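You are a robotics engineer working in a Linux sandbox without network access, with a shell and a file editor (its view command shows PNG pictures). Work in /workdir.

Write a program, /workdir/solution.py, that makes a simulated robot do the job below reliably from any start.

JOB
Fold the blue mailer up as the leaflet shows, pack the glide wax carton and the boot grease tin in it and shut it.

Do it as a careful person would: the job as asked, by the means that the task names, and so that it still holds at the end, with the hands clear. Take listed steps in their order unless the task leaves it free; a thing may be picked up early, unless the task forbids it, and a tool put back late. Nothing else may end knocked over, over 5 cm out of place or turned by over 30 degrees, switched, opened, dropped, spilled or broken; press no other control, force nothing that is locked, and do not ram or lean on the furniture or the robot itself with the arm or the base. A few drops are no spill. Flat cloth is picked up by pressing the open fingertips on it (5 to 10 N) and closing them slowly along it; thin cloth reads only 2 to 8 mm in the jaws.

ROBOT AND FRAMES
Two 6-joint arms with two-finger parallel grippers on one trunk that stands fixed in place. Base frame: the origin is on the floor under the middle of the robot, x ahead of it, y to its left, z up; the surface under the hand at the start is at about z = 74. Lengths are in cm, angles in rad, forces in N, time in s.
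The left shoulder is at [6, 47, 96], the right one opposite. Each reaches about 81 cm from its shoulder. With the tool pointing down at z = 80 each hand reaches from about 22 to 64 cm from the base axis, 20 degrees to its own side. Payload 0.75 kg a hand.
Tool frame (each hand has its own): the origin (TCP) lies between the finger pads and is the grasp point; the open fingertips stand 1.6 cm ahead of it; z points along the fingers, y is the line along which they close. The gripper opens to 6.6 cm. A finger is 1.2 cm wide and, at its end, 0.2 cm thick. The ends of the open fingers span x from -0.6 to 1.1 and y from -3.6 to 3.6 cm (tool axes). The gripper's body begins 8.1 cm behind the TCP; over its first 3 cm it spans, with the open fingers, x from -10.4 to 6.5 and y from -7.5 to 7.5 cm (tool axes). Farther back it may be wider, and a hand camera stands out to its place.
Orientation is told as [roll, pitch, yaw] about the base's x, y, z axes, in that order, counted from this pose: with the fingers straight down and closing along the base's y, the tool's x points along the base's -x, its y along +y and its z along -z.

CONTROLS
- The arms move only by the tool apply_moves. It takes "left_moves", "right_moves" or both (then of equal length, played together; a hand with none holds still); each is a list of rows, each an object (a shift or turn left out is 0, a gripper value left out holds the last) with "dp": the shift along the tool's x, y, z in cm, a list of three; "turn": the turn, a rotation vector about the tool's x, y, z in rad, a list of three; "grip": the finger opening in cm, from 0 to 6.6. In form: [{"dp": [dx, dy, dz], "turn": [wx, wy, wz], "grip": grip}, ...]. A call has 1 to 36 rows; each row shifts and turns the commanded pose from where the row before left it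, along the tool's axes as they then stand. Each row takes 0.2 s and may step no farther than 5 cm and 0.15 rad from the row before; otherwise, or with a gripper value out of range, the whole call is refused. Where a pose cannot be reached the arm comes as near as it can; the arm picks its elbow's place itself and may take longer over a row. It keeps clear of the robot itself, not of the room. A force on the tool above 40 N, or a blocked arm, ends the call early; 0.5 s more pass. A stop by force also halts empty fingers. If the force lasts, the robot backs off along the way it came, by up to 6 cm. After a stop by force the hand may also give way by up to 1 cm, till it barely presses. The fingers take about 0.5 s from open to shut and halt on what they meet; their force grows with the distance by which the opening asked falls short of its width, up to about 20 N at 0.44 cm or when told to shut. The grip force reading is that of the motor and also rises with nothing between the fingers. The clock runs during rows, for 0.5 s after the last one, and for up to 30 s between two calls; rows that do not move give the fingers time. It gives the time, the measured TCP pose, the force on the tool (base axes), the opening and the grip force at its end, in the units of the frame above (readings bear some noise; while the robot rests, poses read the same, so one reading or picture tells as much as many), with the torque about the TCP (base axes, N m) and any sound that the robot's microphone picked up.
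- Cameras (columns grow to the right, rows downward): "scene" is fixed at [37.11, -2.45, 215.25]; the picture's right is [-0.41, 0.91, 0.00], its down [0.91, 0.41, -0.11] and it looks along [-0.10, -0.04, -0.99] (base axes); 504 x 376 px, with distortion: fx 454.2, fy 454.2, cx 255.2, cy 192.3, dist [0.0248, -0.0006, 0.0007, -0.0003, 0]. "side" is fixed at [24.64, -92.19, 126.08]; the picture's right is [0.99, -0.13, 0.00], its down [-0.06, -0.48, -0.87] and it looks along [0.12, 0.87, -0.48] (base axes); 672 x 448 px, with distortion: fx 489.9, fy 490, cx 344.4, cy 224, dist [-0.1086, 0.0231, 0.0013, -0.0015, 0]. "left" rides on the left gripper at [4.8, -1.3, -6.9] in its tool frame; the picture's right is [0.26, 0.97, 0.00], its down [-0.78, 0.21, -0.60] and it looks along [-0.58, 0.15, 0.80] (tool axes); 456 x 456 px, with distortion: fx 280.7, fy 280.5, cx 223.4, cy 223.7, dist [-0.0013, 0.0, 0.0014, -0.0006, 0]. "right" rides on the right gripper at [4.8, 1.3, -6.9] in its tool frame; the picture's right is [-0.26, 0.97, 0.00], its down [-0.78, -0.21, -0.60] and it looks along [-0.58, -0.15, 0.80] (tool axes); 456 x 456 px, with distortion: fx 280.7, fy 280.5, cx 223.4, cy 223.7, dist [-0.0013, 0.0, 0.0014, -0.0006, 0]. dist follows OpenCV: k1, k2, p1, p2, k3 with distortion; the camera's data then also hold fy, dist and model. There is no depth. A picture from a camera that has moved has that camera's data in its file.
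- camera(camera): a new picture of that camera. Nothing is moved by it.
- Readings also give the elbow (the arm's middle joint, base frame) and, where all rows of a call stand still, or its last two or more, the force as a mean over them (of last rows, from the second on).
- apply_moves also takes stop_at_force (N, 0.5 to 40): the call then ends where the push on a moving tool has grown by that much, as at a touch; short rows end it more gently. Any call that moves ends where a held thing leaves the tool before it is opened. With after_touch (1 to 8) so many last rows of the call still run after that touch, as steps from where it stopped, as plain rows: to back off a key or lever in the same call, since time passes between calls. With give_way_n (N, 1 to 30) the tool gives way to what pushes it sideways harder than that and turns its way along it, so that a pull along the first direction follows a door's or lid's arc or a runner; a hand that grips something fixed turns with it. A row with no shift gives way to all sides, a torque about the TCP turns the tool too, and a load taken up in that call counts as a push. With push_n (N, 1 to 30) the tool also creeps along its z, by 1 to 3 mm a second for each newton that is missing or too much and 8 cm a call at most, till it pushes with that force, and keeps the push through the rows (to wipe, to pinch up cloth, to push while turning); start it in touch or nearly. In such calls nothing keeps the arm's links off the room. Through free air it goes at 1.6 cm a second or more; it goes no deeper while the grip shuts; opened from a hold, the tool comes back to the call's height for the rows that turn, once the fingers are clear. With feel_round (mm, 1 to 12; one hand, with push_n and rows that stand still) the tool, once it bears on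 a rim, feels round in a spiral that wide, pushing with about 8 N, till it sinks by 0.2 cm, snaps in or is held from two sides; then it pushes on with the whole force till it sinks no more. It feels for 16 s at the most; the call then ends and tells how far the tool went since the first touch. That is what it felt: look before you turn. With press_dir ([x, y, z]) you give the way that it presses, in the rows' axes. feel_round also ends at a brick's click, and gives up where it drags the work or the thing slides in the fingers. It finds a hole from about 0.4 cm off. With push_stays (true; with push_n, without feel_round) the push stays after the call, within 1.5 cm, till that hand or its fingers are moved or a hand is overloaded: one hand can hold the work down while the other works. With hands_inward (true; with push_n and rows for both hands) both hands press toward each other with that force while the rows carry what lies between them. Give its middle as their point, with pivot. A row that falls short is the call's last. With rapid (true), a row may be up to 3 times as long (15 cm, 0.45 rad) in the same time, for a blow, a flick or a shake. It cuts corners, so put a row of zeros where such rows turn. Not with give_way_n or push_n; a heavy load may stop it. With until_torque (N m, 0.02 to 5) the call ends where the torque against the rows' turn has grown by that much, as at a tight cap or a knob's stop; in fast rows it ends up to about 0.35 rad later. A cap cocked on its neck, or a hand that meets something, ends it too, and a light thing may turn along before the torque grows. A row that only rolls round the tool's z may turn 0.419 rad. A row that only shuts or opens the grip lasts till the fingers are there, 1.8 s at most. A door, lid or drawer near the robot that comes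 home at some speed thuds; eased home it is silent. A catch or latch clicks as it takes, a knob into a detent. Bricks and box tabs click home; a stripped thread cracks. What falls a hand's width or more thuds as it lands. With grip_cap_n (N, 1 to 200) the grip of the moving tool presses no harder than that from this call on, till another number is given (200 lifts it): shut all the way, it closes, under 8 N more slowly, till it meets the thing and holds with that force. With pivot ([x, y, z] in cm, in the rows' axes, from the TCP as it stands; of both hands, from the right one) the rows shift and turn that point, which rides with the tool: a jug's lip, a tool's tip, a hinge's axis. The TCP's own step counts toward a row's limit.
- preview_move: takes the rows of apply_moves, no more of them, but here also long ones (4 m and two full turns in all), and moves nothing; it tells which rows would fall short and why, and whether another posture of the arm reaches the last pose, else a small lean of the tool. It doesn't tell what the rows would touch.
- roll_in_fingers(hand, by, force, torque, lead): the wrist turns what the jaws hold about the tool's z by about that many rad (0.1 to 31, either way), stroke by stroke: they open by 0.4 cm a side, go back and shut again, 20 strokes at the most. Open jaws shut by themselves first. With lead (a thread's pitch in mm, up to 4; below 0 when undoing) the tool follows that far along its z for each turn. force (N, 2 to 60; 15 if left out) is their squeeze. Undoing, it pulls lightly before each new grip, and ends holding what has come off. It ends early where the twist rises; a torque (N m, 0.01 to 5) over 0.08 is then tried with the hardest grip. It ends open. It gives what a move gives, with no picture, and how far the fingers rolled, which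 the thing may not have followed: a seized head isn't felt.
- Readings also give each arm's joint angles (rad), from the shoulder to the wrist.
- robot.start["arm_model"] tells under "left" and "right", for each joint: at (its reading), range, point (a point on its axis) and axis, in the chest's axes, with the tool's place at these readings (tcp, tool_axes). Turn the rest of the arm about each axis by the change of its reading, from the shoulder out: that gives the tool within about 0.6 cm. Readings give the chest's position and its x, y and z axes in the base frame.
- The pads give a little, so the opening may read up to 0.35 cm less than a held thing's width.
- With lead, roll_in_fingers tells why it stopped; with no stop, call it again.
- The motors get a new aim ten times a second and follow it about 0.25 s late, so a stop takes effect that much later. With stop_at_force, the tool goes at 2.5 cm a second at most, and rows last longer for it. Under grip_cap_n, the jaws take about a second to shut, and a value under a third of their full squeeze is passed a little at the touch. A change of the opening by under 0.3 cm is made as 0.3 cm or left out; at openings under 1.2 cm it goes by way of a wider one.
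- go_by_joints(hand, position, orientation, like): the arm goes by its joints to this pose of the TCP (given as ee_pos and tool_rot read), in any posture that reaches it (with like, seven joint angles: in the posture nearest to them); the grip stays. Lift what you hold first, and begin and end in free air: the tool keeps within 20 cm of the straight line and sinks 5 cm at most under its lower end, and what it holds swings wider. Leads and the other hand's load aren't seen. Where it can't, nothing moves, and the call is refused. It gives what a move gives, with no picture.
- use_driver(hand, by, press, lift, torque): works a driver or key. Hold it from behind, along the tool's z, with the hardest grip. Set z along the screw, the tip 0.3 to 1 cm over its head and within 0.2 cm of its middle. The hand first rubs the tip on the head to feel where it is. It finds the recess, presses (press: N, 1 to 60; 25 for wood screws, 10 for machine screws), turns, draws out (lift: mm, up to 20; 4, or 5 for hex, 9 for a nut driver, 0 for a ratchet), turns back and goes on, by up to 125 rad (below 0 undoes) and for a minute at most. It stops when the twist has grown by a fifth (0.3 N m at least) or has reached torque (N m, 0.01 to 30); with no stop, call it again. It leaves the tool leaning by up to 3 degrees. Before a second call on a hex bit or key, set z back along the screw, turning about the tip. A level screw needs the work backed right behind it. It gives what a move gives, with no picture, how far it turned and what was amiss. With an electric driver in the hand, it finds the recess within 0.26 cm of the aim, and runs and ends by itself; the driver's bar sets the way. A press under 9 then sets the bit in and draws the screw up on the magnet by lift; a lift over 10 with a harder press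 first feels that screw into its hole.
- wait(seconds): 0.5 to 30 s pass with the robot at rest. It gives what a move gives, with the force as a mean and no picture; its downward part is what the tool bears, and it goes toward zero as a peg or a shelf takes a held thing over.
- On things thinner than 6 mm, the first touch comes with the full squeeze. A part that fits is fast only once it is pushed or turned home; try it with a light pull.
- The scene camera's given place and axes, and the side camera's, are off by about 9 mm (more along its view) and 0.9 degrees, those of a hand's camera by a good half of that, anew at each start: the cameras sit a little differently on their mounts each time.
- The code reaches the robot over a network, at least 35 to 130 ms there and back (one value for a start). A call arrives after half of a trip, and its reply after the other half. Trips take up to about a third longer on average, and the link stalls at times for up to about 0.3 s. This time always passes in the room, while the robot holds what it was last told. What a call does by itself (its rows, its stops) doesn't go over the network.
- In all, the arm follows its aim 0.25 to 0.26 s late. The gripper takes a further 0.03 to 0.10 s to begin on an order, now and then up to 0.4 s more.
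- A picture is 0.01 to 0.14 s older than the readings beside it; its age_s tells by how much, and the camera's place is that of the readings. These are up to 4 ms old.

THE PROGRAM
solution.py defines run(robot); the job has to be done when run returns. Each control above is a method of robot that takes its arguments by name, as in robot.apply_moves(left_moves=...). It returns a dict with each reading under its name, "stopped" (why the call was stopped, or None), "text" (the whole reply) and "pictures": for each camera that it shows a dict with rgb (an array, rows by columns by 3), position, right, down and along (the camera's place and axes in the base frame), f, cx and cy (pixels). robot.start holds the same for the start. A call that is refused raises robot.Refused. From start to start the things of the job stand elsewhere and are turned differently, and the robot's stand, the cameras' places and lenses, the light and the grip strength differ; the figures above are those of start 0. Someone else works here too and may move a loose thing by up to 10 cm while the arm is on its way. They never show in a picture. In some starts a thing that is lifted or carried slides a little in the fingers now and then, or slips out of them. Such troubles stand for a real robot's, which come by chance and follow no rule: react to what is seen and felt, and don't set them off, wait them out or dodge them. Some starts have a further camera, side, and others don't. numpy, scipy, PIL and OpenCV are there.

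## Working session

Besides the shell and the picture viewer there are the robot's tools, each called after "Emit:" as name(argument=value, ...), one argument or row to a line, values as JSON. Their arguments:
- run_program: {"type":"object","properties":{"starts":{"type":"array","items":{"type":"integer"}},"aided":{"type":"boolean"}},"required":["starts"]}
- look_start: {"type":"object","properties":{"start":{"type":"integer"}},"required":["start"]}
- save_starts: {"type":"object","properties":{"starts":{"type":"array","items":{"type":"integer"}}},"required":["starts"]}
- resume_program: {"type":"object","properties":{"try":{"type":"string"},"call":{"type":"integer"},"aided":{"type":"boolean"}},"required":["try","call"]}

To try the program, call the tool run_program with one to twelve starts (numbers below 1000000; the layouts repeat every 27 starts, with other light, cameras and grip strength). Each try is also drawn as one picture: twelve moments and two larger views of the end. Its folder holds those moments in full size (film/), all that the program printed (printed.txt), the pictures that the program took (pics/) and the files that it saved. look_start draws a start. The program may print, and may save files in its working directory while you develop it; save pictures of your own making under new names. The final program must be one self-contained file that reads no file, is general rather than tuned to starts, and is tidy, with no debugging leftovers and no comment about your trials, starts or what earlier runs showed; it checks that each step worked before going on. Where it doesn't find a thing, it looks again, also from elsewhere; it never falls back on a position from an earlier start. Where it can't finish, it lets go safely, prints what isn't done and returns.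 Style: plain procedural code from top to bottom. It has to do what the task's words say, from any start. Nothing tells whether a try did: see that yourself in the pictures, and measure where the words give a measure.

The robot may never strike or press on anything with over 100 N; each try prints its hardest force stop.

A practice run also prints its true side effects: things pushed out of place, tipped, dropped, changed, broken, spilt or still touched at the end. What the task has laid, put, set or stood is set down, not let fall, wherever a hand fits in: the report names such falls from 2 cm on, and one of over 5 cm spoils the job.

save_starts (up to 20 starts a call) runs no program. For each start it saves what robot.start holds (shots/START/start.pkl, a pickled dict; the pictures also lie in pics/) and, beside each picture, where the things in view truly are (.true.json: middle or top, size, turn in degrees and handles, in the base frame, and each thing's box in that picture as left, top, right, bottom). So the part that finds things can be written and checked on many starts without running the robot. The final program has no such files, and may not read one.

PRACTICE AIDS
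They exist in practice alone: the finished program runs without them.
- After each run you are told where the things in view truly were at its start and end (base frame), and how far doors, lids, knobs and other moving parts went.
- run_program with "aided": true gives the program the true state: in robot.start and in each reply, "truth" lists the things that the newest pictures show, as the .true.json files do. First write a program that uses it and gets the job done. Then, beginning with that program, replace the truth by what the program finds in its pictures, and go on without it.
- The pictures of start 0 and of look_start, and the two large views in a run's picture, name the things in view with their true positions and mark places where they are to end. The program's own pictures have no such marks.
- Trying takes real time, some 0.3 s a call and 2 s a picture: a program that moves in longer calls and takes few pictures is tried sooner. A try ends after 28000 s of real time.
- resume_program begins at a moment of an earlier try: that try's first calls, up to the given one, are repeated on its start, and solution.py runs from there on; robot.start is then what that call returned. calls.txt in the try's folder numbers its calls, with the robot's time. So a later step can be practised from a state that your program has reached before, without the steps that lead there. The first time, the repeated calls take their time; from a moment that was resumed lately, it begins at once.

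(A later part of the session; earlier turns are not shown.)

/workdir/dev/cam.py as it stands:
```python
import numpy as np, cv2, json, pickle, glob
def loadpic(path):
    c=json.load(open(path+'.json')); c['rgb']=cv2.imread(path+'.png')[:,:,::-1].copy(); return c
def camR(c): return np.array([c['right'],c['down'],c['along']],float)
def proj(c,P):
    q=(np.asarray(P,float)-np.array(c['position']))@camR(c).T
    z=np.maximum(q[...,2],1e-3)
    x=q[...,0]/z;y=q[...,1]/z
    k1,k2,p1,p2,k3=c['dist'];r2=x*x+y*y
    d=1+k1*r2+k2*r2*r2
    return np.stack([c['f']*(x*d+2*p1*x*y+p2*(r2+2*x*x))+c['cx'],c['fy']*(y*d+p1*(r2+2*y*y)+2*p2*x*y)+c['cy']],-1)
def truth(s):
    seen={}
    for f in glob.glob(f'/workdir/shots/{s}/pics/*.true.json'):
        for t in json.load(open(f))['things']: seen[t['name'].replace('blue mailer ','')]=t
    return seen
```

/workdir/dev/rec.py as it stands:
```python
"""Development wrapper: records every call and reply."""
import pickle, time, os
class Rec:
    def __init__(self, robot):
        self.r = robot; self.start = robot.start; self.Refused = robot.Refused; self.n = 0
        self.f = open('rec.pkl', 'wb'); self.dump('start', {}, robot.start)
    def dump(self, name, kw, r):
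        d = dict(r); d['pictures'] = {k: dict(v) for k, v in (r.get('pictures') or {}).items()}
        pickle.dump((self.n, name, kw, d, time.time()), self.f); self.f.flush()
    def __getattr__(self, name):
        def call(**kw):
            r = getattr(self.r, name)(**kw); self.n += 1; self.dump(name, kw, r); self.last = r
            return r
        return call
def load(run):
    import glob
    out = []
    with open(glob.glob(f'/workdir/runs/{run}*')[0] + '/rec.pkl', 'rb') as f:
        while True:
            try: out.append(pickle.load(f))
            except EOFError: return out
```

```bash
cd /workdir && python3 - <<'E'
import sys; sys.path.insert(0,'dev')
from rec import load
for r in ('047','044','043','040','035'):
    R=load(r); print(r,len(R),'real',round(R[-1][4]-R[0][4]),'sim',round(R[-1][3]['t']-R[0][3]['t']),'pics',sum(x[1]=='camera' for x in R))
    import numpy as np
    d=[(b[4]-a[4],b[3]['t']-a[3]['t'],b[1]) for a,b in zip(R,R[1:])]
    for k in ('camera','wait','apply_moves'): print('  ',k,round(sum(x[0] for x in d if x[2]==k)),round(sum(x[1] for x in d if x[2]==k)))
E
ls -la --time-style=full-iso runs/008* -d; nproc; cat dev/flat.py | head -70; python3 -c "
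import pickle
s=pickle.load(open('shots/13/start.pkl','rb')); print([k for k in s]); print(s['text'][:1500])"
```

```text
047 100 real 343 sim 250 pics 17
drwxr-xr-x 4 agent agent 4096 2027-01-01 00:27:53.042765102 +0000 runs/008_start13
drwxr-xr-x 4 agent agent 4096 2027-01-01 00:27:50.106764978 +0000 runs/008_start26
2
import sys; sys.path.insert(0,'/workdir/dev')
from cam import *
from scipy.spatial.transform import Rotation as Rot
from scipy.ndimage import map_coordinates
HALF=[(-11.95,1.0),(-11.95,9.0),(-11.65,9.0),(-11.65,11.9),(-10.3,14.2),(-6.4,14.2),(-5.7,14.2),(-5.7,15.63),(-5.4,15.63),(-5.15,22.45),(5.15,22.45),(5.4,15.63),(5.7,15.63),(5.7,14.2),(6.4,14.2),(10.3,14.2),(11.65,11.9),(11.65,9.0),(11.94,9.0),(12.1,8.2),(12.6,9.8),(13.8,11.2),(15.3,12.4),(17.0,13.55),(20.4,13.55),(22.2,8.2),(22.9,8.2),(22.9,7.7),(26.5,7.7),(27.9,7.1),(28.5,5.7)]
def outline(half=HALF,step=0.35):
    pts=half+[(u,-v) for u,v in half[::-1]]
    P=[];N=[]
    for a,b in zip(pts[:-1],pts[1:]):
        a=np.array(a);b=np.array(b);L=np.linalg.norm(b-a)
        if L<0.9: continue
        t=(b-a)/L
        for s in np.arange(0.3,L-0.25,step): P.append(np.r_[a+t*s,0]);N.append([-t[1],t[0],0])
    return np.array(P),np.array(N)
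def slots():
    P=[];N=[]
    for su in (1,-1):
        for sv in (1,-1):
            for u in np.arange(2.2,3.9,0.3):
                P+=[[su*u,sv*8.42,0],[su*u,sv*8.88,0]];N+=[[0,sv,0],[0,-sv,0]]
    return np.array(P),np.array(N,float)
def blueness(rgb):
    f=rgb.astype(np.float32); s=f.sum(-1)
    return (f[...,2]-f[...,0])/(s+40),s
def moved(c,x):
    R=Rot.from_rotvec(x[3:]).as_matrix(); d=dict(c); d['position']=np.array(c['position'])+x[:3]
    for k in ('right','down','along'): d[k]=R@np.array(c[k])
    return d
def fit(c,cen,a,half=HALF):
    P,N=outline(half); Rz=Rot.from_euler('z',a).as_matrix()
    P=P@Rz.T+[cen[0],cen[1],74.3];N=N@Rz.T
    b,s=blueness(c['rgb']); f=c['rgb'].astype(np.float32); g=f[...,2]-f[...,0]
    x=np.zeros(6)
    for it,w in enumerate((40,40,30,20,12,8,5,3,3)):
        d=moved(c,x); uv=proj(d,P); T=np.cross(N,[0,0,1]); t=proj(d,P+0.05*T)-uv; n=np.c_[t[:,1],-t[:,0]]; n/=np.linalg.norm(n,axis=1)[:,None]+1e-9
        n*=np.sign(((proj(d,P+0.05*N)-uv)*n).sum(1))[:,None]
        o=np.arange(-w-4,w+4.1,0.5); q=uv[:,None]+n[:,None]*o[None,:,None]
        B=map_coordinates(b,[q[...,1],q[...,0]],order=1,cval=np.nan); G=map_coordinates(g,[q[...,1],q[...,0]],order=1,cval=np.nan)
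        ok=(B[:,:-16]>0.12)&(np.minimum(B[:,16:],B[:,12:-4])<-0.02)
        D=np.where(ok,G[:,7:-9]-G[:,9:-7],-1); D=np.nan_to_num(D,nan=-1)
        # first crossing of the blue level's half
        k=D.argmax(1); good=D.max(1)>5; i=np.arange(len(P))
        lev=G[i,np.maximum(k+8-7,0)]*0.5
        off=o[k+8].copy()
        for j in np.where(good)[0]:
            seg=G[j,k[j]+1:k[j]+15]; m=np.argmax(seg<lev[j])
            if m>0: off[j]=o[k[j]+m]+0.5*(seg[m-1]-lev[j])/(seg[m-1]-seg[m])
        tgt=uv+n*off[:,None]
        for _ in range(4):
            r0=((proj(moved(c,x),P)-tgt)*n).sum(1)[good]
            J=np.stack([(((proj(moved(c,x+e),P)-tgt)*n).sum(1)[good]-r0)/1e-4 for e in np.eye(6)*1e-4],1)
            sc=max(0.5,w/6); W=1/(1+(r0/sc)**2)/sc**2; pr=np.diag(1/np.array([1,1,1,.08,.08,.08])**2)
            H=J.T@(J*W[:,None])/4+pr
            x-=np.linalg.solve(H,J.T@(W*r0)/4+pr@x)
    return x,np.median(np.abs(r0)),good.sum(),np.sqrt(np.diag(np.linalg.inv(H)))
if __name__=='__main__':
    from rec import load; from kin import *
    np.set_printoptions(precision=2,suppress=True,linewidth=160)
    out=[]
    for run,cen,a in (('008_start13',(36.8,.27),-1.15),('008_start26',(34.9,-2.9),-1.7)):
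        L=load(run)
        for n,name,kw,r,_ in L:
            if name!='camera': last=r; continue
            h=kw['camera'];c=r['pictures'][h]
            x,res,ng,sd=fit(c,cen,np.radians(a))
            p=np.array(last[h+'_ee_pos']);R=rpy2R(last[h+'_tool_rot'])
            tcp=moved(c,x)['position']+Rot.from_rotvec(x[3:]).apply(p-c['position'])
            out.append((run,n,h,c,x,res,ng,sd,last,cen,a))
            if run.endswith('13') and h=='right': print(n,p,'dTCP',tcp-p,'rot',np.degrees(x[3:]),'tool',np.degrees(R.T@x[3:]),round(res,2),ng,round(sd[:3].max(),2))
    pickle.dump(out,open('/workdir/dev/flatfits.pkl','wb'))
['stopped', 'text', 't', 'left_ee_pos', 'left_tool_rot', 'left_ft_force', 'left_moment', 'left_opening', 'left_gripper_force', 'left_joint angles', 'left_elbow', 'right_ee_pos', 'right_tool_rot', 'right_ft_force', 'right_moment', 'right_opening', 'right_gripper_force', 'right_joint angles', 'right_elbow', 'chest position', 'chest axes', 'pictures', 'arm_model']
t: 0.0
left_ee_pos: [33.48, 11.06, 101.57]
left_tool_rot: [0.012, 0.01, -0.002]
left_ft_force: [0.1, -0.2, -0.6]
left_moment: [-0.05, 0.0, -0.02]
left_opening: 6.6
left_gripper_force: 0.1
left_joint angles: [0.918, 0.339, 0.0, 1.258, 0.002, 1.562, 0.915]
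left_elbow: [15.48, 34.59, 122.31]
right_ee_pos: [39.0, -14.4, 97.96]
right_tool_rot: [-0.008, 0.012, 0.003]
right_ft_force: [0.8, -0.1, 0.3]
right_moment: [-0.02, -0.04, 0.03]
right_opening: 6.6
right_gripper_force: 0.0
right_joint angles: [0.778, 0.391, 0.0, 1.299, 0.003, 1.47, 0.773]
right_elbow: [18.12, -35.09, 121.51]
chest position: [0.01, 0.0, 95.98]
chest axes: [[1.0, 0.0, 0.0], [0.0, 1.0, 0.0], [0.0, 0.0, 1.0]]Traceback (most recent call last):
  File "<stdin>", line 6, in <module>
KeyError: 't'
```

```bash
cd /workdir && for r in 041 042; do grep -v near runs/$r*/log.txt | sed -E 's/ (lbe|rbe|lfe|llw|rlw|B)=[0-9]+\??//g' | cut -c1-170; echo; done; grep -v near runs/040*/log.txt | sed -E 's/ (llw|rlw)=[0-9]+\??//g' | cut -c1-150
```

```text
4 loose [-0.43,-9.89,3.04] e [0.4,0,0.2] F [-5,-8,4] 3.25 M[35.6,1.2],0 F=85 lfe=-6 rfe=89 riw=63 row=89 rwt=89 
5 low [-0.52,-9.5,0.99] e [0.3,0.3,0.4] F [-3,-4,4] 3.25 M[35.6,1.2],0 F=85 lfe=-6 rfe=89 riw=66 row=89 rwt=93 
8 in [-0.59,-9.35,1.16] e [0.2,0.2,0.4] F [-6,-9,1] 1.02 M[35.6,1.4],0,t1 F=85 lfe=-6 rfe=90 riw=109 row=90 rwt=70 
9 squeezed [-0.52,-9.18,1.25] e [0.3,0.2,0.5] F [-5,-9,-0] 0.82 M[35.7,1.4],0,t1 F=85 lfe=-6 low=1 rfe=90 riw=110 row=90 rwt=70 
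9 25.6
11 squeezed [-0.5,-9.15,1.3] e [0.3,0.3,0.5] F [-5,-9,1] 0.82 M[35.7,1.5],0,t1 F=85 lfe=-6 low=1 rfe=90? riw=110 row=90 rwt=70 
11 SAVED rolled
13 open [-0.55,-8.67,1.39] e [0.3,0.5,0.6] F [-3,-4,-1] 4.05 M[35.7,1.4],0 F=85 lfe=-6 rfe=90? riw=92 row=89 rwt=69 

3 crept [-0.03,-9.36,3.32] e [0.4,0.4,0.5] F [-2,-3,7] 1.57 M[35.6,1.2],1 F=85 lfe=-6 rfe=90 riw=88 row=90 rwt=80 
5 low g0 [-0.56,-9.73,1.21] e [0.3,0.2,0.3] F [-4,-7,4] 3.5 M[35.6,1.2],1 F=85 lfe=-6 rfe=89 riw=81 row=88 rwt=77 
7 in g1 [-0.78,-9.5,1.18] e [0,0,0.1] F [-1,-2,-2] 1.05 M[35.5,1.2],0 F=85 lfe=-6 rfe=90 riw=110 row=90 rwt=69 
8 squeezed g25 [-0.77,-9.37,1.23] e [0.1,0,0.1] F [0,-1,-1] 0.82 M[35.5,1.3],0 F=85 lfe=-6 rfe=90 riw=111 row=90 rwt=69 
9 cap g24 [-0.72,-9.3,1.28] e [0.1,0.1,0.2] F [-0,-1,-2] 0.82 M[35.6,1.3],0 F=85 lfe=-6 rfe=90 riw=111 row=90 rwt=69 
10 press8 g25 [-0.75,-9.32,1.16] e [0.4,0.6,0.7] F [8,10,0] 0.82 M[35.6,1.3],0 F=85 lfe=-6 rfe=90 riw=111 row=90 rwt=69 
11 press14 g11 [-0.71,-9.32,1.19] e [0.8,1,1.4] F [2,5,6] 0.88 M[35.6,1.3],0 F=85 lfe=-6 rfe=90 riw=111 row=90 rwt=69 
12 press20 g11 [-0.73,-9.41,1.11] e [1,1.4,1.9] F [6,9,13] 0.9 M[35.6,1.3],0 F=85 lfe=-6 rfe=90 riw=110 row=90 rwt=70 
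13 press26 g12 [-0.78,-9.44,0.88] e [1.3,1.8,2.3] F [7,11,16] 0.9 M[35.6,1.3],0 F=85 lfe=-6 rfe=90 riw=106 row=90 rwt=74 
14   note None ['heard: click,click']
14 press32 g12 [-0.88,-9.45,0.58] e [1.5,2.2,2.6] F [7,11,16] 0.93 M[35.5,1.2],0 F=85 lfe=-6 rfe=90 riw=100 row=90 rwt=80 
15 x g12 [-1.05,-9.57,0.44] e [1.3,2.1,2.4] F [5,8,16] 0.93 M[35.4,1.1],0 F=88 lfe=-6 rfe=90 riw=100 row=90 rwt=80 
15   ['right_joint angles: [0.979,0.639,0,1.709,-0.147,0.614,-1.944]','right_elbow: [18.7,-28.22,116.5]','chest position: [-0,0.01,95.98]','chest axes: [[1,0,0.0001],[0,1
17 relax g13 [-0.74,-9.41,0.81] e [0.3,0.2,0.4] F [1,1,-7] 0.93 M[35.7,1.2],0,t1 F=88 lfe=-6 rfe=90? riw=100 row=90 rwt=80 
17 SAVED rolled
19 open [-0.66,-8.47,1.38] e [0.5,0.6,0.9] F [3,6,-6] 4.03 M[35.7,1.2],0 F=88 lfe=-6 rfe=90? riw=99 row=90 rwt=80 

8 over t-55 [-2.11,5.18,3.22] e [0.5,-0.9,1.4] F [-4,4,16] 0.25 M[29.3,1.1],1 B=23 F=142 lbe=1 lfe=-8 rbe=84 rfe=-8 
9 held t-55 [-1.95,5.27,2.99] e [0.7,-0.8,1.2] F [3,-2,12] 0.23 M[29.3,1.1],1 B=20 F=144 lbe=1 lfe=-17 rbe=84 rfe=-17 
10 back t6 [-6.08,5.34,4.96] e [-0,-0.3,0.9] F [2,-7,-1] 0.23 M[29.4,1.2],2 B=23 F=85 lbe=1 lfe=-6 rbe=84 rfe=-6 
19 ear [-2.7,-6.48,3.7] e [0.7,-0.1,0.1] F [-6,-7,4] 0.0 M[35.7,1.2],2 B=24 F=83 lbe=1 lfe=-6 rbe=84 rfe=143 
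24 fe [-3.55,-15.18,11.42] e [0,-0,-0.1] F [8,7,-5] 0.0 M[35.6,1.2],1 B=24 F=82 lbe=1 lfe=-6 rbe=84 rfe=85 
24 SAVED fe
31 pinch 0.17
37 SAVED fixed
41 under [9.01,12.9,0.42] e [0.3,0.2,0] F [-5,5,4] 3.05 M[35.6,1.2],1 B=24 F=82 lbe=4 lfe=-6? rbe=84 rfe=85 
42 top [7.75,6,3.1] e [0.3,0.2,-0] F [-8,8,3] 3.05 M[35.8,1],0 B=25 F=82 lbe=150 lfe=-6 rbe=84 rfe=85 
47 SAVED lbe
55 pinch 0.17
56 wall t31 [1.84,9.4,1.97] e [-0,0,0.3] F [1,0,8] 0.17 M[35.6,1.1],1 B=74 F=82 lbe=89 lfe=-6 rbe=84 rfe=85 
64 pinch 0.17
65 wall t31 [1.78,9.26,1.51] e [0.3,-0.2,0.6] F [-1,-2,10] 0.17 M[35.7,1.1],1 B=85 F=82 lbe=90 lfe=-6 rbe=84 rfe=85 
71 pinch 0.17
72 wall t29 [1.64,9.28,1.21] e [0.2,-0.1,0.5] F [1,-1,8] 0.17 M[35.7,1.1],1 B=88 F=82 lbe=90 lfe=-6 rbe=84 rfe=85 
78 end [1.89,9.24,1.12] e [0.2,-0.1,0.4] F [1,-1,9] 0.17 M[35.7,1.1],1 B=89 F=82 lbe=89 lfe=-6 rbe=84 rfe=85 
78 SAVED stood
79 rolled [1.79,9.41,1.19] e [-0.1,0,0.1] F [4,-9,-0] 0.17 M[35.8,1.2],2,t6 B=89 F=82 lbe=88 lfe=-6 low=6 rbe=84 rfe=85 
85 under [-3,-19.93,1.02] e [0.5,-0,0.2] F [-4,-3,5] 5.47 M[35.8,1.2],2,t6 B=88 F=82 lbe=88 lfe=-6 low=5 rbe=84? rfe=85 
89 pinch 0.17
89 pinched [-3.34,-18.36,6.01] e [0.1,-0.2,0.1] F [2,1,4] 0.17 M[35.8,1.1],1,t2 B=89 F=82 lbe=90 lfe=-6 low=2 rbe=84? rfe=85 riw=4 row=25 rwt=4 
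90 up [-3.35,-9.93,10.81] e [0.1,-0.2,0.1] F [-5,-9,1] 0.17 M[35.7,1.2],1,t1 B=89 F=82? lbe=90 lfe=-6 rbe=84? rfe=88 row=85 rwt=2 
102 side [-3.73,-33.75,18.95] e [0.2,-0.2,0.6] F [2,1,-6] 6.6 M[35.8,1.1],2 B=90 F=82 lbe=89 lfe=-6 rbe=86 rfe=85 row=43 rwt=2? 
102 SAVED side
107 upright [-0.11,-10.54,11.21] e [0.3,0.1,0.4] F [-7,-6,1] 5.8 M[35.7,1.1],1 B=90 F=82? lbe=90 lfe=-6 rbe=89 rfe=88 riw=3 row=82 rwt=4 
108 face [-0.35,-4.73,7.54] e [0.5,-0.1,0.5] F [-4,-7,5] 5.8 M[35.6,1.2],1 B=90 F=82? lbe=90 lfe=-6 rbe=90 rfe=90 riw=13 row=90 rwt=69 
110 face [-0.53,-4.73,5.45] e [0.3,0.1,0.4] F [2,2,6] 5.83 M[35.6,1.2],1 B=90 F=83 lbe=90 lfe=-6 rbe=90 rfe=90 riw=29 row=90 rwt=82 
111 close [-0.52,-9.33,3.23] e [0.3,0.1,0.4] F [-7,-9,6] 2.85 M[35.6,1.2],0 B=90 F=84 lbe=90 lfe=-6 rbe=90 rfe=90 riw=57 row=90 rwt=92 
113 in [-0.53,-9.34,3.36] e [0.3,0.4,0.6] F [-4,-7,5] 1.85 M[35.6,1.2],0 B=91 F=85 lbe=90 lfe=-6 rbe=90 rfe=89 riw=70 row=89 rwt=93 
114 squeezed [-0.55,-9.36,3.26] e [0.3,0.4,0.5] F [-5,-6,5] 1.82 M[35.6,1.2],0 B=91 F=85 lbe=90 lfe=-6 rbe=90 rfe=89 riw=71 row=89 rwt=92 
115 SAVED rolled
117 open [-0.16,-8.6,3.24] e [0.3,0.4,0.4] F [-1,-2,4] 4.05 M[35.6,1.2],0 B=91 F=85 lbe=90 lfe=-6 rbe=89 rfe=89 riw=61 row=88 rwt=89 
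```

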